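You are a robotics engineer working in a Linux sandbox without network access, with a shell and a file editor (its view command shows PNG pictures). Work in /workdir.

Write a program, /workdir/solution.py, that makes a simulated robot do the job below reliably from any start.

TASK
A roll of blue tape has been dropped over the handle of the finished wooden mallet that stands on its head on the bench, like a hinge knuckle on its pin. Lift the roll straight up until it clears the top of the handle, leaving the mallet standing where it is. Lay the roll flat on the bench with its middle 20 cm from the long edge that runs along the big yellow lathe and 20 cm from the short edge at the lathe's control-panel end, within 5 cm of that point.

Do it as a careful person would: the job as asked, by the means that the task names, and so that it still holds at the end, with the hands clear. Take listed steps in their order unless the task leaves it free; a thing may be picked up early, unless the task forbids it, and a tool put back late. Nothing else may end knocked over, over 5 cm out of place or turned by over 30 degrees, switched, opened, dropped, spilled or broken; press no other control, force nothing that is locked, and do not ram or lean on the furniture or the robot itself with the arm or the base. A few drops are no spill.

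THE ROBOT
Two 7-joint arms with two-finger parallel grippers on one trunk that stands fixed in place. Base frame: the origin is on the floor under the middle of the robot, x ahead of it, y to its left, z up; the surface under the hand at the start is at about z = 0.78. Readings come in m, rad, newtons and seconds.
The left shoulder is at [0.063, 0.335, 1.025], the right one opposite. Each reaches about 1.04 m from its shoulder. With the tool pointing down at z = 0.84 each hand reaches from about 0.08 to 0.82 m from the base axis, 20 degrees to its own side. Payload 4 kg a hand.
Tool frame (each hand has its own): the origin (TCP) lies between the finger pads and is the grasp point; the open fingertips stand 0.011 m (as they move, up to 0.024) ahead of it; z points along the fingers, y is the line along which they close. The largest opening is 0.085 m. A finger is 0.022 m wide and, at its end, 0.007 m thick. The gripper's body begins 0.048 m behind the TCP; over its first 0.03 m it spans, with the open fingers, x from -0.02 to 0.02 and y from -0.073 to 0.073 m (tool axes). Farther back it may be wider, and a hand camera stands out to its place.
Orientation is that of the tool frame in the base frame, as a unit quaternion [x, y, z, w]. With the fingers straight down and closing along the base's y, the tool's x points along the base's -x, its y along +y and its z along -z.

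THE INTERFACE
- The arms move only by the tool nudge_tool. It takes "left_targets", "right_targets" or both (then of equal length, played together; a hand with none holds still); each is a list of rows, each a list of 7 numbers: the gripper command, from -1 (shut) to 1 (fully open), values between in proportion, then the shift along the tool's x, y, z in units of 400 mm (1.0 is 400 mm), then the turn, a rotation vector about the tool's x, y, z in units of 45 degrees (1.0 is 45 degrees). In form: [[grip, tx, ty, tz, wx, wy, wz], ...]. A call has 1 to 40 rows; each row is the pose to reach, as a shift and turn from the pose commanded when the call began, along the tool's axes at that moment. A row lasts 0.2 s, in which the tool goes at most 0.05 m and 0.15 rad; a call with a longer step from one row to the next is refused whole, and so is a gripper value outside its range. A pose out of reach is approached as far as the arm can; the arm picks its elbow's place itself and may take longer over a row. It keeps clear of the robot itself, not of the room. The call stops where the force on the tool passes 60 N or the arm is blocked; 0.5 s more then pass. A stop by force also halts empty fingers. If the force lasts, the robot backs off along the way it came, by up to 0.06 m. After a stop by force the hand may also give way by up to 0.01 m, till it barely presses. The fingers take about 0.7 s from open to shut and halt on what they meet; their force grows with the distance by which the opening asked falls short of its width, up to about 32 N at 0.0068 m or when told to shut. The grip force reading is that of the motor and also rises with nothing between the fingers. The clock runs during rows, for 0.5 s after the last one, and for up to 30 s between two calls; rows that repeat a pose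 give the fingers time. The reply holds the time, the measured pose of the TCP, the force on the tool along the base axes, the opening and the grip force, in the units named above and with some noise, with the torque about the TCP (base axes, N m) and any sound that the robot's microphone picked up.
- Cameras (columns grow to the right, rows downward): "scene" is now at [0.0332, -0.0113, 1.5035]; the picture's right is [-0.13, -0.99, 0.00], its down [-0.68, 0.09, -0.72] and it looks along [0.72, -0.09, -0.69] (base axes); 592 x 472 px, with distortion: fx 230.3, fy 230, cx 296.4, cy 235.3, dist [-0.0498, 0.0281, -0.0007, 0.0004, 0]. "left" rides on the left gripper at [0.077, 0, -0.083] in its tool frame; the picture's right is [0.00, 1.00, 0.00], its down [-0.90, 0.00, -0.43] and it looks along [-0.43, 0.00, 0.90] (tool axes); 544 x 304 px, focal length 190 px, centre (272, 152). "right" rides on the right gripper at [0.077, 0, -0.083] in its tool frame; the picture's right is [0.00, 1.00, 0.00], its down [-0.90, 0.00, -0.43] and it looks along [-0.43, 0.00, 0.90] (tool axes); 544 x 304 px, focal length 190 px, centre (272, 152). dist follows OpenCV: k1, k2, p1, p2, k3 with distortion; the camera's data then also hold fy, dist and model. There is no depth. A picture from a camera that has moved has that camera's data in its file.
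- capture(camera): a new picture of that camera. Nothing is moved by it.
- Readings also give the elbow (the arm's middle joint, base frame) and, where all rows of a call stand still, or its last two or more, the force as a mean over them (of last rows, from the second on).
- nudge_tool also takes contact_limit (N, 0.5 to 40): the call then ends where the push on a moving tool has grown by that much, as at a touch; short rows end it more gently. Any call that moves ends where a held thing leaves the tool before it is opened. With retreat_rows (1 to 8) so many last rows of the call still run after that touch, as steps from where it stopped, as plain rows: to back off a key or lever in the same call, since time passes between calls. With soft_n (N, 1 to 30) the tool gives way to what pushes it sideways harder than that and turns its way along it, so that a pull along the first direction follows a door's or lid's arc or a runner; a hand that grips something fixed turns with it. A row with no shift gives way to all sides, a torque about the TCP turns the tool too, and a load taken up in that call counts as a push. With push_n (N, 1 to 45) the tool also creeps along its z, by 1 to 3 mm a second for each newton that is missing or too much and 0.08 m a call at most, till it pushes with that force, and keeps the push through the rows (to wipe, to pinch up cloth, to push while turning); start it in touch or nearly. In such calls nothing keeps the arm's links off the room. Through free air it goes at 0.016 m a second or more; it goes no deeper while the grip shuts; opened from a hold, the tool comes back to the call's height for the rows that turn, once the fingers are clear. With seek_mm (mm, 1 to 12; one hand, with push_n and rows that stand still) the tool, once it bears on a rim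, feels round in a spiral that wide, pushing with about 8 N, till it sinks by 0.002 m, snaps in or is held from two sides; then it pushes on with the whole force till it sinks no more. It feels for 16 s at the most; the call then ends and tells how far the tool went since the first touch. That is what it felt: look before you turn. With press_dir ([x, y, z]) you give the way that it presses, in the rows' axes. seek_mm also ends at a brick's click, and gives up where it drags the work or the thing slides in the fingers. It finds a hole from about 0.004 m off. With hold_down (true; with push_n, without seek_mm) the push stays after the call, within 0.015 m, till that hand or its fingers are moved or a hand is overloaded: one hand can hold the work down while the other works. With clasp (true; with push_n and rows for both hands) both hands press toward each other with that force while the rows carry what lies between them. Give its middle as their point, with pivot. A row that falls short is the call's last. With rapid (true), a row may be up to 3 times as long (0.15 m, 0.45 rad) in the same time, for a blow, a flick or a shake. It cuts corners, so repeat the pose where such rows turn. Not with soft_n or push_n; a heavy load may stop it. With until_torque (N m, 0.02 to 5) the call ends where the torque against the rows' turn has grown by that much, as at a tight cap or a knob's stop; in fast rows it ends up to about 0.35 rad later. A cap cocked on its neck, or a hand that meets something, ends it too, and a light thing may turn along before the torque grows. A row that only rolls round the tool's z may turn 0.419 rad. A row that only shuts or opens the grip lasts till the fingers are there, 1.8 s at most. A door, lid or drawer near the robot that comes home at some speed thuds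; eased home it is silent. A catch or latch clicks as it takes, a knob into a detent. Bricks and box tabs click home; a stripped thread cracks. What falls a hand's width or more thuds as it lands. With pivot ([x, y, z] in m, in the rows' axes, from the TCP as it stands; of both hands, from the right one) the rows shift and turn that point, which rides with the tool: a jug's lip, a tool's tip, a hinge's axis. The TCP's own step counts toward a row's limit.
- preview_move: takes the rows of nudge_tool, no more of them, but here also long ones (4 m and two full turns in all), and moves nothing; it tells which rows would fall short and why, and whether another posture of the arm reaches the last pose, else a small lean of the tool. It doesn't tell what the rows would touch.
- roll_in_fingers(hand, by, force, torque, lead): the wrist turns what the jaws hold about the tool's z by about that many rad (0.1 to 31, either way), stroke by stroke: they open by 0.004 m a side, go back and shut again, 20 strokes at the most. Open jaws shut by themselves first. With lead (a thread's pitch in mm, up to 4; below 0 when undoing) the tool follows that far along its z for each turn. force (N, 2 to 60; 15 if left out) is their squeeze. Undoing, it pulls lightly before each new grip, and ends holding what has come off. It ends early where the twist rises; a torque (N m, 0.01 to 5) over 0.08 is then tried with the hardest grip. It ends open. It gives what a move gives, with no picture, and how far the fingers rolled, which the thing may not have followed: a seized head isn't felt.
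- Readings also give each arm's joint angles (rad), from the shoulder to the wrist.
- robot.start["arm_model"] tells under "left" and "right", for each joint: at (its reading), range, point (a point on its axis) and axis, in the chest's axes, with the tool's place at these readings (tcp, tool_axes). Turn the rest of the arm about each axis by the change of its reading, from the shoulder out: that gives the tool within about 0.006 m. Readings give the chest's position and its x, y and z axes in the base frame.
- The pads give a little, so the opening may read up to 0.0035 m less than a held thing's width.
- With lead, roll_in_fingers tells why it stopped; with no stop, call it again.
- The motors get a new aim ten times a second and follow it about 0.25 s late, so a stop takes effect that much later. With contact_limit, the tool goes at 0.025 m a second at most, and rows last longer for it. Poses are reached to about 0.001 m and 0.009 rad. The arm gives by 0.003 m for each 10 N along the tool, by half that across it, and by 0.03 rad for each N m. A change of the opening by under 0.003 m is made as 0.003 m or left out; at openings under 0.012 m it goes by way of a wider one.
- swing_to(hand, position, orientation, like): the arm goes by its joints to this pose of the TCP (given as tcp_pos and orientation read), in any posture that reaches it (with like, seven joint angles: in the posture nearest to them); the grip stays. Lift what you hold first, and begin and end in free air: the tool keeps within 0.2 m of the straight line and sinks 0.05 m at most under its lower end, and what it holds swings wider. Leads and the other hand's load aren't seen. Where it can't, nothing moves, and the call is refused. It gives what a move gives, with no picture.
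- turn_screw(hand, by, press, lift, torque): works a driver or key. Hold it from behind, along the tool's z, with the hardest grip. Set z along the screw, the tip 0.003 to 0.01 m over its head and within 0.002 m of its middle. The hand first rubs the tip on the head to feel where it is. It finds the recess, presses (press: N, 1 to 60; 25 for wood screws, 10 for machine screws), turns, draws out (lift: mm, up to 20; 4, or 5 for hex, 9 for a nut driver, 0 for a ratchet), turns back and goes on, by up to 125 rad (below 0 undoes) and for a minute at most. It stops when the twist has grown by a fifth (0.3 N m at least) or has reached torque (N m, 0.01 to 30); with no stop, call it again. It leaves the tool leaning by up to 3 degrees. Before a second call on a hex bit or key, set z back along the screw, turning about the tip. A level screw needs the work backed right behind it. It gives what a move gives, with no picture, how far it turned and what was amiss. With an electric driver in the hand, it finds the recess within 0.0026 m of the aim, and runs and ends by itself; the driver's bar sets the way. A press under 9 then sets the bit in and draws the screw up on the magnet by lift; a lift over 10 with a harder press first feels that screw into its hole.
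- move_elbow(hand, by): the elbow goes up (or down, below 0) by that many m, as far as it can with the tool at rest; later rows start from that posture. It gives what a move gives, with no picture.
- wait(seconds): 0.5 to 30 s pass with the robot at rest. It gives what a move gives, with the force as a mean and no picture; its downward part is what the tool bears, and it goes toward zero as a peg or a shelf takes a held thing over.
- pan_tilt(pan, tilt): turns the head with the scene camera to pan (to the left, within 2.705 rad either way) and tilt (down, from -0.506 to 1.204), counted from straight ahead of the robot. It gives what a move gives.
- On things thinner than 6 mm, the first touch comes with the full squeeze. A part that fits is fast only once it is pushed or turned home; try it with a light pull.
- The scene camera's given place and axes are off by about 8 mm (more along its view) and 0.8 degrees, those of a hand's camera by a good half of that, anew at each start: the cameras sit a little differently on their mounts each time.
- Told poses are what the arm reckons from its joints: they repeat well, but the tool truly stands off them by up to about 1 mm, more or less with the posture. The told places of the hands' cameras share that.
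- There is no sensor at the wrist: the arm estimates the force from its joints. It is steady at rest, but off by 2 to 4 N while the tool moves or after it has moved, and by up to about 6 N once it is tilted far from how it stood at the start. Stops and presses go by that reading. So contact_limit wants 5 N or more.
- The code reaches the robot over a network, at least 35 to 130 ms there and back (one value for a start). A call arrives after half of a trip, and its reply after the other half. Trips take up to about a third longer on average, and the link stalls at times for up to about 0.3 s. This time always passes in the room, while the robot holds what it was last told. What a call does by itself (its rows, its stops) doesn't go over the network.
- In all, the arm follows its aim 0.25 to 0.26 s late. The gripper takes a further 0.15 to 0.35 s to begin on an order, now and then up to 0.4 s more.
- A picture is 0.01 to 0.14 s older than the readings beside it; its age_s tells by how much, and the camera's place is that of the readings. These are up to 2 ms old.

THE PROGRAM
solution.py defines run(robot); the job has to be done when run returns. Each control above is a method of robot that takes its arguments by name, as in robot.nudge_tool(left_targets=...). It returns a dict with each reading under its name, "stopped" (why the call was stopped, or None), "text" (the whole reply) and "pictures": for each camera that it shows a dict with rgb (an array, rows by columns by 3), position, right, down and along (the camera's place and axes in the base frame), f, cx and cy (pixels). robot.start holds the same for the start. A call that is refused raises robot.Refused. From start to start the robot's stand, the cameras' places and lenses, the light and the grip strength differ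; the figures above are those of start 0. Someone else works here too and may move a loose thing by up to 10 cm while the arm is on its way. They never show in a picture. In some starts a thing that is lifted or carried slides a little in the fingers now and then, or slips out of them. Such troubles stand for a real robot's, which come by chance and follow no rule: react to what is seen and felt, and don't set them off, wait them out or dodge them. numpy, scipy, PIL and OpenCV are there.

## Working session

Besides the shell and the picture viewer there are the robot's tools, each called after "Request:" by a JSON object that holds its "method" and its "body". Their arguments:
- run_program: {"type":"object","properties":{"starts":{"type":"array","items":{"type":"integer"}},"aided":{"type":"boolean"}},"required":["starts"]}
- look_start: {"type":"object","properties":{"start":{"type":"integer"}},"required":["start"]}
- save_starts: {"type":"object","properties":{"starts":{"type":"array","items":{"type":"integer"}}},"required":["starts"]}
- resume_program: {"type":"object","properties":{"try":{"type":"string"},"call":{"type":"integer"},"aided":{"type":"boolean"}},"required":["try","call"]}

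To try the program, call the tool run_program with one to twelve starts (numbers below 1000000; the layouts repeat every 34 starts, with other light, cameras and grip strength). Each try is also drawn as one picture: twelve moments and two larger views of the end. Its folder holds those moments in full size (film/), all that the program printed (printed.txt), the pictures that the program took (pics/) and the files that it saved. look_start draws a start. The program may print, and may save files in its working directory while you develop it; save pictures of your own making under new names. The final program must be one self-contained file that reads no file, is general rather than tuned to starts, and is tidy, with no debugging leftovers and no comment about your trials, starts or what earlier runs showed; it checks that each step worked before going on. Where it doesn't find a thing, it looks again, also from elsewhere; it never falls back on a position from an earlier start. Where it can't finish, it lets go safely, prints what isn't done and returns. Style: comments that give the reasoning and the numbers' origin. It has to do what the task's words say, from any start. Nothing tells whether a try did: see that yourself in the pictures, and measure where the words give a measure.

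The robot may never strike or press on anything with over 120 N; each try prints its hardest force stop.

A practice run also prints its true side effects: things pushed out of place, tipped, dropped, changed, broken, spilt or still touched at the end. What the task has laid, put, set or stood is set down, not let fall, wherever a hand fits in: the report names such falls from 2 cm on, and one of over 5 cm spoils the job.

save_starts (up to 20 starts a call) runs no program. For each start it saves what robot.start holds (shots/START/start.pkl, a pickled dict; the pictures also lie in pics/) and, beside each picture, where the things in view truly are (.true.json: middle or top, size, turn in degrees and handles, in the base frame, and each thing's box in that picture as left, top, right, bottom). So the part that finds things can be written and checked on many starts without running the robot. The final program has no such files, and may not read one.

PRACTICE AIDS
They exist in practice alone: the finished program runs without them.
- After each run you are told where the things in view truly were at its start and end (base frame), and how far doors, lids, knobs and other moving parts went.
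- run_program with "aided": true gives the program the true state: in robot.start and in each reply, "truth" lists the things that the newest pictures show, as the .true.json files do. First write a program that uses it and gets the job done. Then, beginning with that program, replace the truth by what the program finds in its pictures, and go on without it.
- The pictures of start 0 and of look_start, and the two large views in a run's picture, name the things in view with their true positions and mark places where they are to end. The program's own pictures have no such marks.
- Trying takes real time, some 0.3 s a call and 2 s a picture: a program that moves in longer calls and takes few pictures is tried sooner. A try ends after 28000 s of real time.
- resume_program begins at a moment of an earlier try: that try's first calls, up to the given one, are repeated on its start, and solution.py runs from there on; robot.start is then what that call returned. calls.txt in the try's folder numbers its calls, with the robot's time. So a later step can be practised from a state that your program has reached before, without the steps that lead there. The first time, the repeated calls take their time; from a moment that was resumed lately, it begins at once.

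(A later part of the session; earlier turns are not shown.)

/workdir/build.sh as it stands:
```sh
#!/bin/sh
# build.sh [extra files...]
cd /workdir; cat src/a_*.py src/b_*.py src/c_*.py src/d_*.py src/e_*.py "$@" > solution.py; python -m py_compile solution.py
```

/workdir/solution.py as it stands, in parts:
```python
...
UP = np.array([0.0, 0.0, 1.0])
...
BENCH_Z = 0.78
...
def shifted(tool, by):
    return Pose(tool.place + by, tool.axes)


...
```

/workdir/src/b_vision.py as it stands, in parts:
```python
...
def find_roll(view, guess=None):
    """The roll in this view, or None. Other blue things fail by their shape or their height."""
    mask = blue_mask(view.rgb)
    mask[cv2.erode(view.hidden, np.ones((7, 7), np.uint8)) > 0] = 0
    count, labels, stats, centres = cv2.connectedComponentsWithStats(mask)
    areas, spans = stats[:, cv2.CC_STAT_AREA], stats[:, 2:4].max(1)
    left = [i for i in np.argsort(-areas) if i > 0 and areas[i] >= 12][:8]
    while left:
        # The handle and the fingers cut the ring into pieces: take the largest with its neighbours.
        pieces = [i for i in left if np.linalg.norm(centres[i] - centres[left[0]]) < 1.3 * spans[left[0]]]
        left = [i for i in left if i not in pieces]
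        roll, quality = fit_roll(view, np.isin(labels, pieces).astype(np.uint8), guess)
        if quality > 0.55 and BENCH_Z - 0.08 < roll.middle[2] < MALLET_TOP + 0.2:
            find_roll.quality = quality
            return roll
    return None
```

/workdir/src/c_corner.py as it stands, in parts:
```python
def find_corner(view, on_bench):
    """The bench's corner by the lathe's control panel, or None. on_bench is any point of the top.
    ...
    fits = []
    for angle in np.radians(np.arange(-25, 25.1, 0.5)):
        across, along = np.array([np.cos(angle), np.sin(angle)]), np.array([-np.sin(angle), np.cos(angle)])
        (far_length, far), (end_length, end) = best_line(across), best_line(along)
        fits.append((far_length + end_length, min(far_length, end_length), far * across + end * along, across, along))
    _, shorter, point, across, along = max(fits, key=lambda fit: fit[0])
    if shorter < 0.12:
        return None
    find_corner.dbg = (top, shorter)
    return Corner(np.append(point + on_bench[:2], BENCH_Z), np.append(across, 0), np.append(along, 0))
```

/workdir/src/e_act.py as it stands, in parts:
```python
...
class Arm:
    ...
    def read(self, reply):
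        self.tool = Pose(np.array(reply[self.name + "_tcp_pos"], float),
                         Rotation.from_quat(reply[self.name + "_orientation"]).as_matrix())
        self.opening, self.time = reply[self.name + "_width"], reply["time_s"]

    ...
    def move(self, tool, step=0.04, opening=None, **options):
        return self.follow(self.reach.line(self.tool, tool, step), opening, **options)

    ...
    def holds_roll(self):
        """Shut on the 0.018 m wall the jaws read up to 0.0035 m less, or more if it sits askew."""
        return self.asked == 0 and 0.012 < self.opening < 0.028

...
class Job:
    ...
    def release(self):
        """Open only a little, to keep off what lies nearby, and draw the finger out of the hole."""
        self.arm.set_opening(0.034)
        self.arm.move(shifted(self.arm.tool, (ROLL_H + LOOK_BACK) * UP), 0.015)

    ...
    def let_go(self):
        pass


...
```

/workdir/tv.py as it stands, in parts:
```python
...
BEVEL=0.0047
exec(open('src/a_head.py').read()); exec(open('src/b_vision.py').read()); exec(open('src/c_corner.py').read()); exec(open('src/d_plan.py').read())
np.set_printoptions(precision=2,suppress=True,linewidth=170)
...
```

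```bash
cd /workdir; cat src/e_act.py; cat debug.py
```

```text
# ---------------------------------------------------------------------------------------- acting

class Arm:
    """One arm with its hand and camera."""

    def __init__(self, robot, name):
        self.robot, self.name = robot, name
        self.reach = Reach(SHOULDERS[name])
        self.camera_place = None        # until it has been measured
        self.read(robot.start)
        self.asked = self.opening
        self.first_view = View(robot.start["pictures"][name]).mount(self.tool, CAMERA_PLACE, self.opening)

    def read(self, reply):
        self.tool = Pose(np.array(reply[self.name + "_tcp_pos"], float),
                         Rotation.from_quat(reply[self.name + "_orientation"]).as_matrix())
        self.opening, self.time = reply[self.name + "_width"], reply["time_s"]

    def follow(self, poses, opening=None, **options):
        """Go through the poses, a row each. True if nothing stopped the hand and it has arrived."""
        if opening is not None:
            self.asked = opening
        grip = float(np.clip(2 * self.asked / FULL_OPENING - 1, -1, 1))
        # With 24 rows a call, no row is turned by half a circle from the call's start.
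        for first in range(0, len(poses), 24):
            here = self.tool
            rows = [[grip] + ((pose.place - here.place) @ here.axes / 0.4).tolist()
                    + (Rotation.from_matrix(here.axes.T @ pose.axes).as_rotvec() / (np.pi / 4)).tolist()
                    for pose in poses[first:first + 24]]
            try:
                reply = self.robot.nudge_tool(**{self.name + "_targets": rows}, **options)
            except self.robot.Refused:
                return False
            self.read(reply)
            if reply["stopped"]:
                return False
        # A pose out of reach is missed without a stop.
        return (np.linalg.norm(self.tool.place - poses[-1].place) < 0.008
                and Rotation.from_matrix(self.tool.axes.T @ poses[-1].axes).magnitude() < 0.06)

    def move(self, tool, step=0.04, opening=None, **options):
        return self.follow(self.reach.line(self.tool, tool, step), opening, **options)

    def set_opening(self, opening):
        self.follow([self.tool], opening)

    def holds_roll(self):
        """Shut on the 0.018 m wall the jaws read up to 0.0035 m less, or more if it sits askew."""
        return self.asked == 0 and 0.012 < self.opening < 0.028

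    def wait(self, seconds):
        self.read(self.robot.wait(seconds=seconds))

    def look(self):
        view = View(self.robot.capture(camera=self.name)["pictures"][self.name])
        return view.mount(self.tool, CAMERA_PLACE if self.camera_place is None else self.camera_place, self.opening)

    def parked(self):
        """A pose beside the trunk, hand down, out of the other arm's way and the head's sight."""
        ahead = unit([1, np.sign(self.reach.shoulder[1]) * 0.4, 0])
        return Pose(self.reach.shoulder + 0.3 * ahead + 0.15 * UP, np.column_stack([ahead, np.cross(-UP, ahead), -UP]))


class Job:
    def __init__(self, robot):
        self.robot = robot
        self.left, self.right = Arm(robot, "left"), Arm(robot, "right")
        self.arm = self.right           # the arm that is not parked
        self.room = None
        self.goal = None

    # -- getting about

    def travel(self, tool, opening, held=None, loose=None):
        """Move the working hand along a clear way. True if it has arrived."""
        route = self.room.route(self.arm.reach, self.arm.tool, tool, max(opening, self.arm.opening), held, loose)
        return route is not None and self.arm.follow(route, opening)

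    def use(self, arm):
        if arm is not self.arm:
            if not self.travel(self.arm.parked(), self.arm.asked):
                raise NotDone(f"the {self.arm.name} arm could not be moved out of the way")
            self.arm = arm

    def watch(self, target):
        """A view of the target from the working hand, with its fingers wide open; or None."""
        for tool in islice(vantages(self.arm.reach, target), 4):
            if self.travel(tool, FULL_OPENING):
                return self.arm.look()
        return None

    def head_views(self):
        for pan in (0.0, -0.6, 0.5):
            self.robot.pan_tilt(pan=pan, tilt=0.8)
            yield View(self.robot.capture(camera="scene")["pictures"]["scene"])

    # -- looking

    def first_views(self):
        yield self.left.first_view
        yield self.right.first_view
        yield View(self.robot.start["pictures"]["scene"])
        yield from self.head_views()
        # The hands start high and near the trunk, where they can be drawn aside without a plan.
        for arm in (self.left, self.right):
            arm.move(arm.parked())
        yield from self.head_views()

    def calibrate(self, targets):
        """Look at the targets in turn until the working hand's camera has been measured."""
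        views = [self.arm.first_view]
        for target in targets:
            views += filter(None, [self.watch(target)])
            if len(views) >= 3:
                place, contrast = find_camera_place(views)
                # Pads before the bench give about 0.4; an outline that fits nothing, under 0.15.
                if contrast > 0.22:
                    self.arm.camera_place = place
                    return
        raise NotDone(f"the {self.arm.name} hand's camera does not show its fingers well enough to guide them")

    def set_corner(self, corner):
        self.room.corner = corner
        self.goal = corner.point - FROM_EDGES * (corner.across + corner.along)

    def survey(self):
        """Find the mallet and the place for the roll: roughly at first, then from nearby."""
        roll = corner = None
        views = []
        for view in self.first_views():
            views.append(view)
            roll = roll or find_roll(view)
            if roll:
                corner = next(filter(None, (find_corner(seen, roll.middle) for seen in views)), None)
            if corner:
                break
        else:
            raise NotDone("the bench's corner was not found" if roll else "the roll was not found")
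        self.room = Room(corner, seat(roll))
        self.set_corner(corner)
        # The place is at the bench's left end, so the left arm works and the right one makes room.
        self.use(self.left)
        around = list(circle(self.goal, UP, 0.12, 4))
        self.calibrate([roll.middle, self.goal] + around)
        for target in [None] + around:
            view = self.arm.look() if target is None else self.watch(target)
            near = view and find_corner(view, self.goal)
            # From afar the corner is good to about 0.05 m; the near look has to agree with that.
            if near and np.linalg.norm(near.point - corner.point) < 0.08:
                self.set_corner(near)
                return
        raise NotDone("the bench's corner was not seen again from nearby")

    def search_views(self, last_place):
        yield self.arm.look()
        yield self.watch(last_place)
        corner = self.room.corner
        for arm, from_end in ((self.left, 0.2), (self.left, 0.45), (self.right, 0.7), (self.right, 1.0)):
            self.use(arm)
            for from_lathe in (0.2, 0.5):
                yield self.watch(corner.point - from_end * corner.along - from_lathe * corner.across)
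            yield from self.head_views()

    def locate(self, last_place):
        """Where the roll is now, seen from nearby if the working hand can get there."""
        for view in filter(None, self.search_views(last_place)):
            roll = find_roll(view)
            if roll and np.linalg.norm(roll.middle - view.eye) > 0.5:
                view = self.watch(roll.middle)
                roll = (view and find_roll(view)) or roll
            if roll:
                return roll
        raise NotDone("the roll is nowhere to be seen on the bench")

    # -- handling

    def approach(self, roll):
        """Bring a hand to where it looks at the roll before the best grip that it can get to."""
        # From afar the roll's tilt is good to about 5 degrees, so a smaller one counts as none.
        if angle_between(roll.axis, UP) < np.radians(7):
            roll = Roll(roll.middle, UP)
        if is_on_mallet(roll):
            self.room.mallet = seat(roll)
        for arm in (self.left, self.right):
            for grip in islice(wall_grips(self.room, arm.reach, roll, self.goal), 5):
                self.use(arm)
                if arm.camera_place is None:
                    self.calibrate([roll.middle] + list(circle(roll.middle, UP, 0.15, 4)))
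                if self.travel(grip.before(LOOK_BACK), grip.opening, loose=roll):
                    return grip
        return None

    def close_in(self, roll, grip):
        """Steer the fingers to 0.01 m before the roll by eye. Gives the roll and the grip as last seen.

        The roll may have been moved meanwhile, or creep on shavings that it has trapped. So the hand
        looks after each step and aims ahead by the roll's speed, until it is within its play.
        """
        arm, seen_at = self.arm, None
        for _ in range(6):
            seen = find_roll(arm.look(), roll)
            if (not seen or is_on_mallet(seen) != is_on_mallet(roll)
                    or np.linalg.norm(seen.middle - roll.middle) > (0.02 if is_on_mallet(roll) else 0.08)
                    or abs(seen.axis @ roll.axis) < np.cos(np.radians(15))):
                break
            speed = (seen.middle - roll.middle) * (1, 1, 0) / (arm.time - seen_at) if seen_at else np.zeros(3)
            creeping = not is_on_mallet(seen) and np.linalg.norm(speed) > 0.003
            roll = Roll(seen.middle, seen.axis * np.sign(seen.axis @ roll.axis))
            if is_on_mallet(roll):
                self.room.mallet = seat(roll)
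            # The fingers get into the hole about 1 s after a picture, and a further step takes as long.
            grip, later = (WallGrip(Roll(roll.middle + creeping * seconds * speed, roll.axis), *grip.choice, creeping)
                           for seconds in (1, 2))
            if not later.is_feasible(self.room, arm.reach, -0.001):
                break
            if seen_at and np.linalg.norm(grip.before(0.01).place - arm.tool.place) < grip.play:
                return roll, grip
            seen_at = arm.time
            arm.move(later.before(0.01), 0.02, later.opening)
        return None, None

    def take(self, roll):
        """Grip the roll's wall. Gives the roll's pose in the hand, or None if it has to be tried anew."""
        grip = self.approach(roll)
        if grip is None:
            self.arm.wait(3)        # it may still be rolling
            return None
        arm = self.arm
        roll, grip = self.close_in(roll, grip)
        if grip is None:
            return None
        # 8 N is well over the force reading's error and tells of a finger that has met the roll's face.
        arm.follow([grip.before(0.01)] + arm.reach.line(grip.before(0.01), grip.tool, 0.005), grip.opening,
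                   contact_limit=8)
        if np.linalg.norm(arm.tool.place - grip.tool.place) < 0.005:
            self.shut(grip)
            if arm.holds_roll():
                return grip.held
            arm.set_opening(grip.opening)
        arm.move(grip.before(LOOK_BACK), 0.01)
        return None

    def shut(self, grip):
        arm = self.arm
        if grip.give.any():
            arm.set_opening(grip.snug)
        arm.follow([shifted(arm.tool, grip.give)] * 3, 0)

    def check_hold(self, held):
        """The roll's present pose in the hand, for it may have slid; None if it is gone."""
        arm = self.arm
        if not arm.holds_roll():
            return None
        seen = find_roll(arm.look(), in_base_frame(held, arm.tool))
        if seen and np.linalg.norm(seen.middle - arm.tool.place) < ROLL_R + 0.02:
            return in_tool_frame(seen, arm.tool)
        return held

    def lift_off(self, held):
        """Lift the roll straight up until it is seen to clear the handle."""
        arm = self.arm
        low, high = lifting_line(self.room, arm.tool, held)
        arm.follow(arm.reach.line(arm.tool, low, 0.01) + arm.reach.line(low, high, 0.03))
        for _ in range(3):
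            held = self.check_hold(held)
            if held is None:
                return None
            over = roll_points(in_base_frame(held, arm.tool))[:, 2].min() - MALLET_TOP
            if over > 0.018:
                return held
            arm.move(shifted(arm.tool, (0.03 - over) * UP), 0.03)
        raise NotDone("the roll could not be lifted clear of the handle")

    def lift_from_bench(self, held):
        self.arm.move(shifted(self.arm.tool, CARRY_HEIGHT * UP), 0.015)
        return self.check_hold(held)

    def lay(self, held):
        """Carry the roll to its place and set it down. False if it has slipped out on the way."""
        arm, corner = self.arm, self.room.corner
        # An arm that cannot get to the goal leaves the roll for the other, in front of the mallet.
        for spot in (self.goal, self.room.mallet - 0.14 * corner.across + 0.05 * corner.along):
            for pose in islice(layings(self.room, arm.reach, arm.tool, held, spot), 4):
                arrived = self.travel(shifted(pose, CARRY_HEIGHT * UP), 0, held)
                held = self.check_hold(held)
                if held is None:
                    return False
                if arrived:
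                    return self.set_down(held, spot, pose)
        raise NotDone("there is no clear way to carry the roll to its place")

    def set_down(self, held, spot, pose):
        """Lower the roll until the bench is felt and seen to bear it, and let go."""
        arm = self.arm
        for _ in range(3):
            pose = next(layings(self.room, arm.reach, arm.tool, held, spot), pose)
            if arm.tool.place[2] > pose.place[2] + 0.02:
                arm.move(shifted(pose, 0.015 * UP), 0.015)
            if arm.holds_roll():
                # The aim lies 0.004 m too low, for the errors of sight; 6 N is the touch.
                arm.move(shifted(pose, -0.004 * UP), 0.004, contact_limit=6)
            held = self.check_hold(held)
            if held is None:
                return False
            if in_base_frame(held, arm.tool).middle[2] < BENCH_Z + ROLL_H / 2 + 0.005:
                break
        self.release()
        return True

    def release(self):
        """Open only a little, to keep off what lies nearby, and draw the finger out of the hole."""
        self.arm.set_opening(0.034)
        self.arm.move(shifted(self.arm.tool, (ROLL_H + LOOK_BACK) * UP), 0.015)

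    def bring(self, roll):
        """One go at taking the roll to its place. True if the hand has set it down."""
        held = self.take(roll)
        if held is None:
            return False
        held = self.lift_off(held) if is_on_mallet(roll) else self.lift_from_bench(held)
        if held is not None and self.lay(held):
            return True
        print("The roll has slipped from the fingers; looking for it.")
        self.arm.set_opening(0.034)
        return False

    def lies_in_place(self, roll):
        """Flat on the bench and within the tolerance, less 0.02 m for the errors of sight."""
        return (np.linalg.norm((roll.middle - self.goal)[:2]) < TOLERANCE - 0.02
                and angle_between(roll.axis, UP) < np.radians(8)
                and roll.middle[2] < BENCH_Z + ROLL_H / 2 + 0.01)

    def stays_in_place(self):
        """Watch the laid roll until it has not stirred for 4 s: on shavings it may creep away."""
        places = []
        for _ in range(12):
            roll = self.locate(self.goal)
            if not self.lies_in_place(roll):
                return False
            places.append(roll.middle[:2])
            if len(places) >= 3 and np.linalg.norm(np.ptp(places[-3:], axis=0)) < 0.0015:
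                return True
            self.arm.wait(2)
        return False

    def work(self):
        self.survey()
        place = self.room.mallet
        for _ in range(ROUNDS):
            # A roll that has merely fallen to its place is picked up and laid down all the same.
            if self.bring(self.locate(place)) and self.stays_in_place():
                self.watch(self.goal)
                return
            place = self.arm.tool.place * (1, 1, 0) + BENCH_Z * UP
        raise NotDone("the roll did not come to lie at its place")

    def let_go(self):
        pass


def run(robot):
    job = Job(robot)
    try:
        job.work()
        print("The roll lies flat at its place.")
    except NotDone as reason:
        job.let_go()
        print(f"Not done: {reason}.")


# ======== debug wrapper (not part of the final program)
import pickle, builtins, time as _time
_LOG=open('log.txt','w')
def log(*a): builtins.print(*a,file=_LOG,flush=True)
np.set_printoptions(precision=4,suppress=True,linewidth=200)
_S={'t':0,'n':0,'truth':{}}
def _short(v):
    if isinstance(v,Roll): return 'Roll(%s tilt %.1f)'%(v.middle,np.degrees(angle_between(v.axis,UP)))
    if isinstance(v,Pose): return 'Pose(%s z%s)'%(v.place,v.axes[:,2].round(2))
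    if isinstance(v,WallGrip): return 'Grip(side %.0f tip %.0f lean %.0f d %.3f flip %d)'%(np.degrees(np.arctan2(v.choice[0][1],v.choice[0][0])),*np.degrees(v.choice[1:3]),*v.choice[3:])
    if isinstance(v,View): return 'View'
    if isinstance(v,Corner): return 'Corner(%s %.1f)'%(v.point,np.degrees(v.across[1]))
    return str(v)
def _wrap(cls,name):
    f=getattr(cls,name)
    def g(self,*a,**k):
        r=f(self,*a,**k); extra=''
        if name=='check_hold' and r is not None:
            n=r.axis*np.sign(-r.axis[2]); tipc=np.array([0,0,fingertip(self.arm.opening)])
            extra='depth(mid tip) %.1f mm, misalign %.1f deg, w %.4f'%(1e3*(ROLL_H/2-(tipc-r.middle)@n),np.degrees(np.arcsin(n[1])),self.arm.opening)
        log('%6.1f'%_S['t'],name,'->',_short(r) if name not in('check_hold','take','lift_off','lift_from_bench') else r is not None,extra); return r
    setattr(cls,name,g)
for _n in('locate','approach','take','lift_off','lift_from_bench','lay','check_hold','lies_in_place','survey'): _wrap(Job,_n)
def _wrapf(name):
    f=globals()[name]
    def g(*a,**k):
        t0=_time.time(); r=f(*a,**k); extra=''
        if name=='find_roll':
            T=_S['truth'].get('mask')
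            if T and r: extra='err %s true tilt %s'%(((r.middle-T['centre'])*1e3).round(1),T['tilt'])
            if _S['truth'].get('fini'): extra+=' mallet %s'%_S['truth']['fini']['centre']
        log('%6.1f'%_S['t'],'   ',name,'#%d'%_S['n'],_short(r),extra,'%.2fs'%(_time.time()-t0)); return r
    g.__dict__.update(f.__dict__); globals()[name]=g
for _n in('find_roll','find_corner','find_camera_place'): _wrapf(_n)
_look=Arm.look
def _look2(self):
    v=_look(self); pickle.dump(dict(v=v.__dict__,tool=tuple(self.tool),opening=self.opening,truth=_S['truth']),open('v%02d.pkl'%_S['n'],'wb')); return v
Arm.look=_look2
class _Robot:
    def __init__(s,r): s.r=r; s.start=r.start; s.Refused=r.Refused
    def __getattr__(s,n):
        f=getattr(s.r,n)
        def g(**k):
            try: r=f(**k)
            except s.r.Refused as e: log('REFUSED',n,e); raise
            _S['t']=r.get('time_s',_S['t'])
            if n=='capture': _S['n']+=1; _S['truth']={x['name'][:4]:x for x in r.get('truth') or []}
            if n=='nudge_tool':
                h='left' if 'left_targets' in k else 'right'
                log('%6.1f'%_S['t'],'      move',h,len(k[h+'_targets']),r[h+'_tcp_pos'],'w',r[h+'_width'],'F',r[h+'_wrist_force'],'j',np.round(r[h+'_joint angles'],1),(r['stopped'] or '')[:60])
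            return r
        return g
_follow=Arm.follow
def _follow2(self,poses,*a,**k):
    r=_follow(self,poses,*a,**k)
    if not r: log('          short by',self.tool.place-poses[-1].place,round(Rotation.from_matrix(self.tool.axes.T@poses[-1].axes).magnitude(),3))
    return r
Arm.follow=_follow2
_run=run
def run(robot):
    if 'hook' in globals(): hook(robot)
    _run(_Robot(robot))
```

```bash
cd /workdir; python - <<'E'
import re
p='src/b_vision.py'; s=open(p).read(); s=s.replace("            find_roll.quality = quality\n",""); open(p,'w').write(s)
p='src/c_corner.py'; s=open(p).read(); s=s.replace("    find_corner.dbg = (top, shorter)\n",""); open(p,'w').write(s)
p='src/e_act.py'; s=open(p).read()
s=s.replace('''    def let_go(self):
        pass
''','''    def let_go(self):
        """Lower a roll that is still held straight down until something bears it, and open."""
        arm = self.arm
        if arm.holds_roll():
            arm.move(shifted(arm.tool, (BENCH_Z - arm.tool.place[2]) * UP), 0.005, contact_limit=6)
            self.release()
''')
open(p,'w').write(s)
E
./build.sh debug.py; wc -l solution.py
```

```text
1067 solution.py
```

Request:
{"method": "run_program", "body": {"starts": [0,3,4,5,9,12], "aided": true}}

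```text
start 0: the program ran to its end; ended at 78 s after 60 calls; force stops 0; side effects: none; picture: runs/012_start0/film.png
truly, at the start (base frame, m): masking tape middle [0.53, -0.07, 0.91], turned -90.0 degrees; turning bench top [0.71, -0.445, 0.78], turned -90.0 degrees; finished carving mallet middle [0.53, -0.07, 0.92], turned -90.0 degrees
truly, at the end (base frame, m): masking tape middle [0.749, -0.022, 0.792], turned -91.0 degrees; turning bench top [0.71, -0.445, 0.78], turned -90.0 degrees; finished carving mallet middle [0.53, -0.07, 0.92], turned -90.0 degrees; tool rest lock lever middle [0.984, -0.1, 0.981], turned to -0.0 degrees (shut 0.0, open 90.0); tool rest middle [1.056, -0.097, 1.098], turned to 0.0 degrees (shut -25.0, open 25.0); tool rest post middle [1.043, -0.1, 0.993], slid to -0.0 (shut -0.024, open 0.025); direction knob middle [1.018, 0.242, 1.187], turned to -30.0 degrees (shut -30.0, open 30.0); stop button middle [1.034, 0.232, 1.085], slid to -0.0 (shut 0.0, open 0.004); banjo lock lever middle [0.973, -0.19, 0.895], turned to -0.0 degrees (shut 0.0, open 50.0); coarse sanding block middle [0.53, -0.54, 0.795], turned -94.0 degrees; centre punch middle [0.517, -0.328, 0.786], turned -86.0 degrees; start button middle [1.034, 0.285, 1.085], slid to -0.0 (shut 0.0, open 0.004)
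truly, parts that move: tool rest lock lever turns from 0 (shut) to 90 (open) degrees: 0 at the start, 0 to 0 on the way, -0 at the end; tool rest turns from -25 (shut) to 25 (open) degrees: 0 at the start, 0 to 0 on the way, 0 at the end; tool rest post slides from -24 (shut) to 25 (open) mm: -0 at the start, -0 to -0 on the way, -0 at the end; direction knob turns from -30 (shut) to 30 (open) degrees: -30 at the start, -30 to -30 on the way, -30 at the end; stop button slides from 0 (shut) to 4 (open) mm: -0 at the start, -0 to -0 on the way, -0 at the end; banjo lock lever turns from 0 (shut) to 50 (open) degrees: -0 at the start, -0 to -0 on the way, -0 at the end; caliper leg turns from 0 (shut) to 45 (open) degrees: 0 at the start, 0 to 0 on the way, 0 at the end; left bench drawer slides from 0 (shut) to 340 (open) mm: 0 at the start, 0 to 0 on the way, 0 at the end
The roll has slipped from the fingers; looking for it.
The roll lies flat at its place.

start 3: the program ran to its end; ended at 68 s after 49 calls; force stops 0; side effects: none; picture: runs/012_start3/film.png
truly, at the start (base frame, m): masking tape middle [0.58, -0.02, 0.91], turned -90.0 degrees; turning bench top [0.76, -0.395, 0.78], turned -90.0 degrees; finished carving mallet middle [0.58, -0.02, 0.92], turned -90.0 degrees
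truly, at the end (base frame, m): masking tape middle [0.797, 0.031, 0.793], turned -106.0 degrees; turning bench top [0.76, -0.395, 0.78], turned -90.0 degrees; finished carving mallet middle [0.591, -0.021, 0.92], turned -102.0 degrees; tool rest lock lever middle [1.034, -0.05, 0.981], turned to 0.0 degrees (shut 0.0, open 90.0); tool rest middle [1.106, -0.047, 1.098], turned to 0.0 degrees (shut -25.0, open 25.0); tool rest post middle [1.093, -0.05, 0.993], slid to -0.0 (shut -0.024, open 0.025); stop button middle [1.084, 0.282, 1.085], slid to -0.0 (shut 0.0, open 0.004); banjo lock lever middle [1.023, -0.14, 0.895], turned to -0.0 degrees (shut 0.0, open 50.0)
truly, parts that move: tool rest lock lever turns from 0 (shut) to 90 (open) degrees: 0 at the start, 0 to 0 on the way, 0 at the end; tool rest turns from -25 (shut) to 25 (open) degrees: 0 at the start, 0 to 0 on the way, 0 at the end; tool rest post slides from -24 (shut) to 25 (open) mm: -0 at the start, -0 to -0 on the way, -0 at the end; banjo lock lever turns from 0 (shut) to 50 (open) degrees: -0 at the start, -0 to -0 on the way, -0 at the end; belt cover hand nut turns from 0 (shut) to 360 (open) degrees: 0 at the start, 0 to 0 on the way, 0 at the end; caliper leg turns from 0 (shut) to 45 (open) degrees: 0 at the start, 0 to 0 on the way, 0 at the end; left bench drawer slides from 0 (shut) to 340 (open) mm: 0 at the start, 0 to 0 on the way, 0 at the end; tool rest banjo slides from -30 (shut) to 70 (open) mm: -0 at the start, -0 to -0 on the way, -0 at the end
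The roll has slipped from the fingers; looking for it.
The roll lies flat at its place.

start 4: the program ran to its end; ended at 74 s after 48 calls; force stops 0; side effects: none; picture: runs/012_start4/film.png
truly, at the start (base frame, m): masking tape middle [0.53, -0.07, 0.91], turned -90.0 degrees; turning bench top [0.71, -0.445, 0.78], turned -90.0 degrees; finished carving mallet middle [0.53, -0.07, 0.92], turned -90.0 degrees
truly, at the end (base frame, m): masking tape middle [0.755, -0.005, 0.793], turned -69.0 degrees; turning bench top [0.71, -0.445, 0.78], turned -90.0 degrees; finished carving mallet middle [0.53, -0.07, 0.92], turned -90.0 degrees; tool rest lock lever middle [0.984, -0.1, 0.981], turned to 0.0 degrees (shut 0.0, open 90.0); tool rest middle [1.056, -0.097, 1.098], turned to 0.0 degrees (shut -25.0, open 25.0); tool rest post middle [1.043, -0.1, 0.993], slid to -0.0 (shut -0.024, open 0.025); stop button middle [1.034, 0.232, 1.085], slid to -0.0 (shut 0.0, open 0.004); banjo lock lever middle [0.973, -0.19, 0.895], turned to -0.0 degrees (shut 0.0, open 50.0); coarse sanding block middle [0.53, -0.54, 0.795], turned -94.0 degrees; centre punch middle [0.517, -0.328, 0.786], turned -86.0 degrees
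truly, parts that move: tool rest lock lever turns from 0 (shut) to 90 (open) degrees: 0 at the start, 0 to 0 on the way, 0 at the end; tool rest turns from -25 (shut) to 25 (open) degrees: 0 at the start, 0 to 0 on the way, 0 at the end; tool rest post slides from -24 (shut) to 25 (open) mm: -0 at the start, -0 to -0 on the way, -0 at the end; banjo lock lever turns from 0 (shut) to 50 (open) degrees: -0 at the start, -0 to -0 on the way, -0 at the end; belt cover hand nut turns from 0 (shut) to 360 (open) degrees: 0 at the start, 0 to 0 on the way, 0 at the end; caliper leg turns from 0 (shut) to 45 (open) degrees: 0 at the start, 0 to 0 on the way, 0 at the end; left bench drawer slides from 0 (shut) to 340 (open) mm: 0 at the start, 0 to 0 on the way, 0 at the end; tool rest banjo slides from -30 (shut) to 70 (open) mm: -0 at the start, -0 to -0 on the way, 0 at the end
The roll lies flat at its place.

start 5: the program ran to its end; ended at 184 s after 83 calls; force stops 0; side effects: none; picture: runs/012_start5/film.png
truly, at the start (base frame, m): masking tape middle [0.58, -0.07, 0.91], turned -90.0 degrees; turning bench top [0.76, -0.445, 0.78], turned -90.0 degrees; finished carving mallet middle [0.58, -0.07, 0.92], turned -90.0 degrees
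truly, at the end (base frame, m): masking tape middle [0.84, -0.092, 0.793], turned -71.0 degrees; turning bench top [0.76, -0.445, 0.78], turned -90.0 degrees; finished carving mallet middle [0.58, -0.07, 0.92], turned -90.0 degrees; outside calipers middle [0.695, -0.336, 0.781], turned -90.0 degrees; roughing gouge middle [0.926, -0.23, 0.799], turned 91.0 degrees; caliper leg middle [0.646, -0.311, 0.784], turned to 0.0 degrees (shut 0.0, open 45.0); banjo lock lever middle [1.023, -0.19, 0.895], turned to -0.0 degrees (shut 0.0, open 50.0); centre punch middle [0.567, -0.328, 0.786], turned -86.0 degrees; tool rest post middle [1.093, -0.1, 0.993], slid to -0.0 (shut -0.024, open 0.025); left bench drawer middle [0.488, -0.178, 0.651], slid to 0.0 (shut 0.0, open 0.34); spindle gouge middle [0.862, -0.421, 0.796], turned 88.0 degrees; tool rest banjo middle [1.166, -0.104, 0.911], slid to -0.0 (shut -0.03, open 0.07); tool rest middle [1.106, -0.097, 1.098], turned to 0.0 degrees (shut -25.0, open 25.0)
truly, parts that move: tool rest lock lever turns from 0 (shut) to 90 (open) degrees: 0 at the start, 0 to 0 on the way, 0 at the end; tool rest turns from -25 (shut) to 25 (open) degrees: 0 at the start, 0 to 0 on the way, 0 at the end; tool rest post slides from -24 (shut) to 25 (open) mm: -0 at the start, -0 to -0 on the way, -0 at the end; direction knob turns from -30 (shut) to 30 (open) degrees: -30 at the start, -30 to -30 on the way, -30 at the end; stop button slides from 0 (shut) to 4 (open) mm: -0 at the start, -0 to -0 on the way, -0 at the end; banjo lock lever turns from 0 (shut) to 50 (open) degrees: -0 at the start, -0 to -0 on the way, -0 at the end; caliper leg turns from 0 (shut) to 45 (open) degrees: 0 at the start, 0 to 0 on the way, 0 at the end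; left bench drawer slides from 0 (shut) to 340 (open) mm: 0 at the start, 0 to 0 on the way, 0 at the end
The roll has slipped from the fingers; looking for it.
Not done: the roll did not come to lie at its place.

start 9: the program ran to its end; ended at 92 s after 75 calls; force stops 0; side effects: none; picture: runs/012_start9/film.png
truly, at the start (base frame, m): masking tape middle [0.58, -0.07, 0.91], turned -90.0 degrees; turning bench top [0.76, -0.445, 0.78], turned -90.0 degrees; finished carving mallet middle [0.58, -0.07, 0.92], turned -90.0 degrees
truly, at the end (base frame, m): masking tape middle [0.797, -0.027, 0.793], turned -74.0 degrees; turning bench top [0.76, -0.445, 0.78], turned -90.0 degrees; finished carving mallet middle [0.58, -0.07, 0.92], turned -90.0 degrees; tool rest lock lever middle [1.034, -0.1, 0.981], turned to 0.0 degrees (shut 0.0, open 90.0); tool rest middle [1.106, -0.097, 1.098], turned to -0.0 degrees (shut -25.0, open 25.0); tool rest post middle [1.093, -0.1, 0.993], slid to -0.0 (shut -0.024, open 0.025); direction knob middle [1.068, 0.242, 1.187], turned to -30.0 degrees (shut -30.0, open 30.0); stop button middle [1.084, 0.232, 1.085], slid to -0.0 (shut 0.0, open 0.004); banjo lock lever middle [1.023, -0.19, 0.895], turned to -0.0 degrees (shut 0.0, open 50.0)
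truly, parts that move: tool rest lock lever turns from 0 (shut) to 90 (open) degrees: 0 at the start, 0 to 0 on the way, 0 at the end; tool rest turns from -25 (shut) to 25 (open) degrees: 0 at the start, 0 to 0 on the way, -0 at the end; tool rest post slides from -24 (shut) to 25 (open) mm: -0 at the start, -0 to -0 on the way, -0 at the end; direction knob turns from -30 (shut) to 30 (open) degrees: -30 at the start, -30 to -30 on the way, -30 at the end; stop button slides from 0 (shut) to 4 (open) mm: -0 at the start, -0 to -0 on the way, -0 at the end; banjo lock lever turns from 0 (shut) to 50 (open) degrees: -0 at the start, -0 to -0 on the way, -0 at the end; caliper leg turns from 0 (shut) to 45 (open) degrees: 0 at the start, 0 to 0 on the way, 0 at the end; left bench drawer slides from 0 (shut) to 340 (open) mm: 0 at the start, 0 to 0 on the way, 0 at the end
The roll lies flat at its place.

start 12: the program ran to its end; ended at 90 s after 83 calls; force stops 0; side effects: masking tape tipped; picture: runs/012_start12/film.png
truly, at the start (base frame, m): masking tape middle [0.53, -0.07, 0.91], turned -90.0 degrees; turning bench top [0.71, -0.445, 0.78], turned -90.0 degrees; finished carving mallet middle [0.53, -0.07, 0.92], turned -90.0 degrees
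truly, at the end (base frame, m): masking tape middle [0.749, -0.021, 0.792], turned 155.0 degrees; turning bench top [0.71, -0.445, 0.78], turned -90.0 degrees; finished carving mallet middle [0.53, -0.07, 0.92], turned -90.0 degrees; tool rest lock lever middle [0.984, -0.1, 0.981], turned to 0.0 degrees (shut 0.0, open 90.0); tool rest middle [1.056, -0.097, 1.098], turned to 0.0 degrees (shut -25.0, open 25.0); tool rest post middle [1.043, -0.1, 0.993], slid to -0.0 (shut -0.024, open 0.025); direction knob middle [1.018, 0.242, 1.187], turned to -30.0 degrees (shut -30.0, open 30.0); stop button middle [1.034, 0.232, 1.085], slid to -0.0 (shut 0.0, open 0.004); banjo lock lever middle [0.973, -0.19, 0.895], turned to -0.0 degrees (shut 0.0, open 50.0); coarse sanding block middle [0.53, -0.54, 0.795], turned -94.0 degrees; start button middle [1.034, 0.285, 1.085], slid to -0.0 (shut 0.0, open 0.004); centre punch middle [0.517, -0.328, 0.786], turned -86.0 degrees
truly, parts that move: tool rest lock lever turns from 0 (shut) to 90 (open) degrees: 0 at the start, 0 to 0 on the way, 0 at the end; tool rest turns from -25 (shut) to 25 (open) degrees: 0 at the start, 0 to 0 on the way, 0 at the end; tool rest post slides from -24 (shut) to 25 (open) mm: -0 at the start, -0 to -0 on the way, -0 at the end; direction knob turns from -30 (shut) to 30 (open) degrees: -30 at the start, -30 to -30 on the way, -30 at the end; banjo lock lever turns from 0 (shut) to 50 (open) degrees: -0 at the start, -0 to -0 on the way, -0 at the end; stop button slides from 0 (shut) to 4 (open) mm: -0 at the start, -0 to -0 on the way, -0 at the end; caliper leg turns from 0 (shut) to 45 (open) degrees: 0 at the start, 0 to 0 on the way, 0 at the end; left bench drawer slides from 0 (shut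) to 340 (open) mm: 0 at the start, 0 to 0 on the way, 0 at the end
The roll has slipped from the fingers; looking for it.
The roll lies flat at its place.
```

```bash
cd /workdir; cut -c1-200 runs/012_start5/log.txt | grep -v "      move" | head -90
```

```text
   0.0     find_roll #0 None  0.31s
   0.0     find_roll #0 Roll([ 0.587  -0.0714  0.9056] tilt 3.0)  0.25s
   0.0     find_corner #0 Corner([0.993  0.1786 0.78  ] 0.0)  0.36s
  16.0     find_camera_place #2 (array([ 0.081 ,  0.0019, -0.0923]), np.float64(0.45881736278533936))  0.52s
  16.0     find_corner #3 Corner([0.997  0.1766 0.78  ] 0.0)  0.19s
  16.0 survey -> None 
  16.0     find_roll #4 None  mallet [0.58, -0.07, 0.92] 0.08s
  19.7     find_roll #5 Roll([ 0.5802 -0.071   0.9088] tilt 19.9) err [ 0.2 -1.  -1.2] true tilt 0 mallet [0.58, -0.07, 0.92] 0.13s
  19.7 locate -> Roll([ 0.5802 -0.071   0.9088] tilt 19.9) 
  22.6 approach -> Grip(side -140 tip 8 lean -20 d 0.015 flip 0) 
  22.6     find_roll #6 Roll([ 0.5807 -0.0701  0.9071] tilt 3.0) err [ 0.7 -0.1 -2.9] true tilt 0 mallet [0.58, -0.07, 0.92] 0.05s
  22.6 take -> False 
  22.6     find_roll #7 Roll([ 0.5806 -0.07    0.9072] tilt 3.1) err [ 0.6 -0.  -2.8] true tilt 0 mallet [0.58, -0.07, 0.92] 0.07s
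  22.6 locate -> Roll([ 0.5806 -0.07    0.9072] tilt 3.1) 
  26.6 approach -> Grip(side -140 tip 22 lean -20 d 0.012 flip 0) 
  26.6     find_roll #8 Roll([ 0.58   -0.069   0.9086] tilt 2.5) err [ 0.   1.  -1.4] true tilt 0 mallet [0.58, -0.07, 0.92] 0.08s
  28.0     find_roll #9 Roll([ 0.5806 -0.0688  0.9091] tilt 2.0) err [ 0.6  1.2 -0.9] true tilt 0 mallet [0.58, -0.07, 0.92] 0.07s
  32.5 take -> True 
  35.1     find_roll #10 Roll([ 0.578  -0.0651  1.122 ] tilt 21.3) err [ 1.   1.9 -1. ] true tilt 20 mallet [0.58, -0.07, 0.92] 0.06s
  35.1 check_hold -> True depth(mid tip) 8.5 mm, misalign -2.8 deg, w 0.0200
  35.1 lift_off -> True 
          short by [-0.0474 -0.0091  0.1875] 0.217
  37.8 check_hold -> False 
  37.8 lay -> False 
  39.2     find_roll #11 Roll([ 0.8423 -0.0913  0.7882] tilt 6.3) err [ 2.3  0.7 -4.8] true tilt 0 mallet [0.58, -0.07, 0.92] 0.07s
  39.2 locate -> Roll([ 0.8423 -0.0913  0.7882] tilt 6.3) 
  50.7     find_camera_place #13 (array([ 0.0763,  0.0015, -0.0819]), np.float64(0.5393394827842712))  0.62s
  53.7 approach -> Grip(side -80 tip 0 lean -20 d 0.018 flip 0) 
  53.7     find_roll #14 Roll([ 0.8386 -0.0909  0.7917] tilt 1.7) err [-1.4  1.1 -1.3] true tilt 0 mallet [0.58, -0.07, 0.92] 0.06s
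  53.7 take -> False 
  53.7     find_roll #15 Roll([ 0.8387 -0.091   0.792 ] tilt 2.0) err [-1.3  1.  -1. ] true tilt 0 mallet [0.58, -0.07, 0.92] 0.06s
  53.7 locate -> Roll([ 0.8387 -0.091   0.792 ] tilt 2.0) 
  65.2 approach -> Grip(side -160 tip 16 lean -20 d 0.012 flip 0) 
  65.2     find_roll #16 Roll([ 0.8411 -0.0907  0.7907] tilt 1.9) err [ 1.1  1.3 -2.3] true tilt 0 mallet [0.58, -0.07, 0.92] 0.09s
  65.2 take -> False 
  65.2     find_roll #17 Roll([ 0.8413 -0.0906  0.7909] tilt 2.2) err [ 1.3  1.4 -2.1] true tilt 0 mallet [0.58, -0.07, 0.92] 0.07s
  65.2 locate -> Roll([ 0.8413 -0.0906  0.7909] tilt 2.2) 
  75.9 approach -> Grip(side -80 tip 0 lean -20 d 0.018 flip 0) 
  75.9     find_roll #18 Roll([ 0.8389 -0.0908  0.7918] tilt 1.6) err [-1.1  1.2 -1.2] true tilt 0 mallet [0.58, -0.07, 0.92] 0.04s
  75.9 take -> False 
  75.9     find_roll #19 Roll([ 0.8392 -0.091   0.7929] tilt 1.5) err [-0.8  1.  -0.1] true tilt 0 mallet [0.58, -0.07, 0.92] 0.06s
  75.9 locate -> Roll([ 0.8392 -0.091   0.7929] tilt 1.5) 
  86.4 approach -> Grip(side -160 tip 16 lean -20 d 0.012 flip 0) 
  86.4     find_roll #20 Roll([ 0.8415 -0.0906  0.7902] tilt 2.2) err [ 1.5  1.4 -2.8] true tilt 0 mallet [0.58, -0.07, 0.92] 0.07s
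  86.4 take -> False 
  86.4     find_roll #21 Roll([ 0.8416 -0.0905  0.7898] tilt 2.1) err [ 1.6  1.5 -3.2] true tilt 0 mallet [0.58, -0.07, 0.92] 0.09s
  86.4 locate -> Roll([ 0.8416 -0.0905  0.7898] tilt 2.1) 
  97.9 approach -> Grip(side -80 tip 0 lean -20 d 0.018 flip 0) 
  97.9     find_roll #22 Roll([ 0.8388 -0.0908  0.7916] tilt 1.5) err [-1.2  1.2 -1.4] true tilt 0 mallet [0.58, -0.07, 0.92] 0.06s
  97.9 take -> False 
  97.9     find_roll #23 Roll([ 0.8393 -0.0908  0.7932] tilt 1.6) err [-0.7  1.2  0.2] true tilt 0 mallet [0.58, -0.07, 0.92] 0.06s
  97.9 locate -> Roll([ 0.8393 -0.0908  0.7932] tilt 1.6) 
 109.5 approach -> Grip(side -160 tip 16 lean -20 d 0.012 flip 0) 
 109.5     find_roll #24 Roll([ 0.8412 -0.091   0.7908] tilt 1.8) err [ 1.2  1.  -2.2] true tilt 0 mallet [0.58, -0.07, 0.92] 0.05s
 109.5 take -> False 
 109.5     find_roll #25 Roll([ 0.8412 -0.091   0.7906] tilt 1.6) err [ 1.2  1.  -2.4] true tilt 0 mallet [0.58, -0.07, 0.92] 0.08s
 109.5 locate -> Roll([ 0.8412 -0.091   0.7906] tilt 1.6) 
 121.7 approach -> Grip(side -80 tip 0 lean -20 d 0.018 flip 0) 
 121.7     find_roll #26 Roll([ 0.8389 -0.0904  0.7913] tilt 1.9) err [-1.1  1.6 -1.7] true tilt 0 mallet [0.58, -0.07, 0.92] 0.05s
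 121.7 take -> False 
 121.7     find_roll #27 Roll([ 0.8389 -0.0904  0.7912] tilt 1.9) err [-1.1  1.6 -1.8] true tilt 0 mallet [0.58, -0.07, 0.92] 0.05s
 121.7 locate -> Roll([ 0.8389 -0.0904  0.7912] tilt 1.9) 
 124.8 approach -> Grip(side -80 tip 0 lean -20 d 0.022 flip 0) 
 124.8     find_roll #28 Roll([ 0.8388 -0.0906  0.7914] tilt 1.6) err [-1.2  1.4 -1.6] true tilt 0 mallet [0.58, -0.07, 0.92] 0.05s
 124.8 take -> False 
 124.8     find_roll #29 Roll([ 0.8387 -0.0906  0.7912] tilt 1.7) err [-1.3  1.4 -1.8] true tilt 0 mallet [0.58, -0.07, 0.92] 0.07s
 124.8 locate -> Roll([ 0.8387 -0.0906  0.7912] tilt 1.7) 
 127.2 approach -> Grip(side -80 tip 0 lean -20 d 0.022 flip 0) 
 127.2     find_roll #30 Roll([ 0.8391 -0.0906  0.7916] tilt 1.5) err [-0.9  1.4 -1.4] true tilt 0 mallet [0.58, -0.07, 0.92] 0.05s
 127.2 take -> False 
 127.2     find_roll #31 Roll([ 0.8392 -0.0904  0.7918] tilt 1.5) err [-0.8  1.6 -1.2] true tilt 0 mallet [0.58, -0.07, 0.92] 0.08s
 127.2 locate -> Roll([ 0.8392 -0.0904  0.7918] tilt 1.5) 
 139.3 approach -> Grip(side -160 tip 16 lean -20 d 0.012 flip 0) 
 139.3     find_roll #32 Roll([ 0.8413 -0.0908  0.7903] tilt 2.3) err [ 1.3  1.2 -2.7] true tilt 0 mallet [0.58, -0.07, 0.92] 0.05s
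 139.3 take -> False 
 139.3     find_roll #33 Roll([ 0.8412 -0.0908  0.7904] tilt 2.4) err [ 1.2  1.2 -2.6] true tilt 0 mallet [0.58, -0.07, 0.92] 0.07s
 139.3 locate -> Roll([ 0.8412 -0.0908  0.7904] tilt 2.4) 
 150.9 approach -> Grip(side -80 tip 0 lean -20 d 0.018 flip 0) 
 150.9     find_roll #34 Roll([ 0.8388 -0.0905  0.7917] tilt 1.8) err [-1.2  1.5 -1.3] true tilt 0 mallet [0.58, -0.07, 0.92] 0.06s
 150.9 take -> False 
 150.9     find_roll #35 Roll([ 0.8394 -0.0903  0.7931] tilt 1.8) err [-0.6  1.7  0.1] true tilt 0 mallet [0.58, -0.07, 0.92] 0.06s
 150.9 locate -> Roll([ 0.8394 -0.0903  0.7931] tilt 1.8) 
 161.3 approach -> Grip(side -160 tip 16 lean -20 d 0.012 flip 0) 
 161.3     find_roll #36 Roll([ 0.8411 -0.0911  0.7903] tilt 1.9) err [ 1.1  0.9 -2.7] true tilt 0 mallet [0.58, -0.07, 0.92] 0.05s
 161.3 take -> False 
 161.3     find_roll #37 Roll([ 0.8415 -0.0906  0.7907] tilt 1.6) err [ 1.5  1.4 -2.3] true tilt 0 mallet [0.58, -0.07, 0.92] 0.07s
 161.3 locate -> Roll([ 0.8415 -0.0906  0.7907] tilt 1.6) 
 172.4 approach -> Grip(side -80 tip 0 lean -20 d 0.018 flip 0) 
 172.4     find_roll #38 Roll([ 0.8387 -0.0908  0.7917] tilt 1.7) err [-1.3  1.2 -1.3] true tilt 0 mallet [0.58, -0.07, 0.92] 0.06s
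 172.4 take -> False 
```

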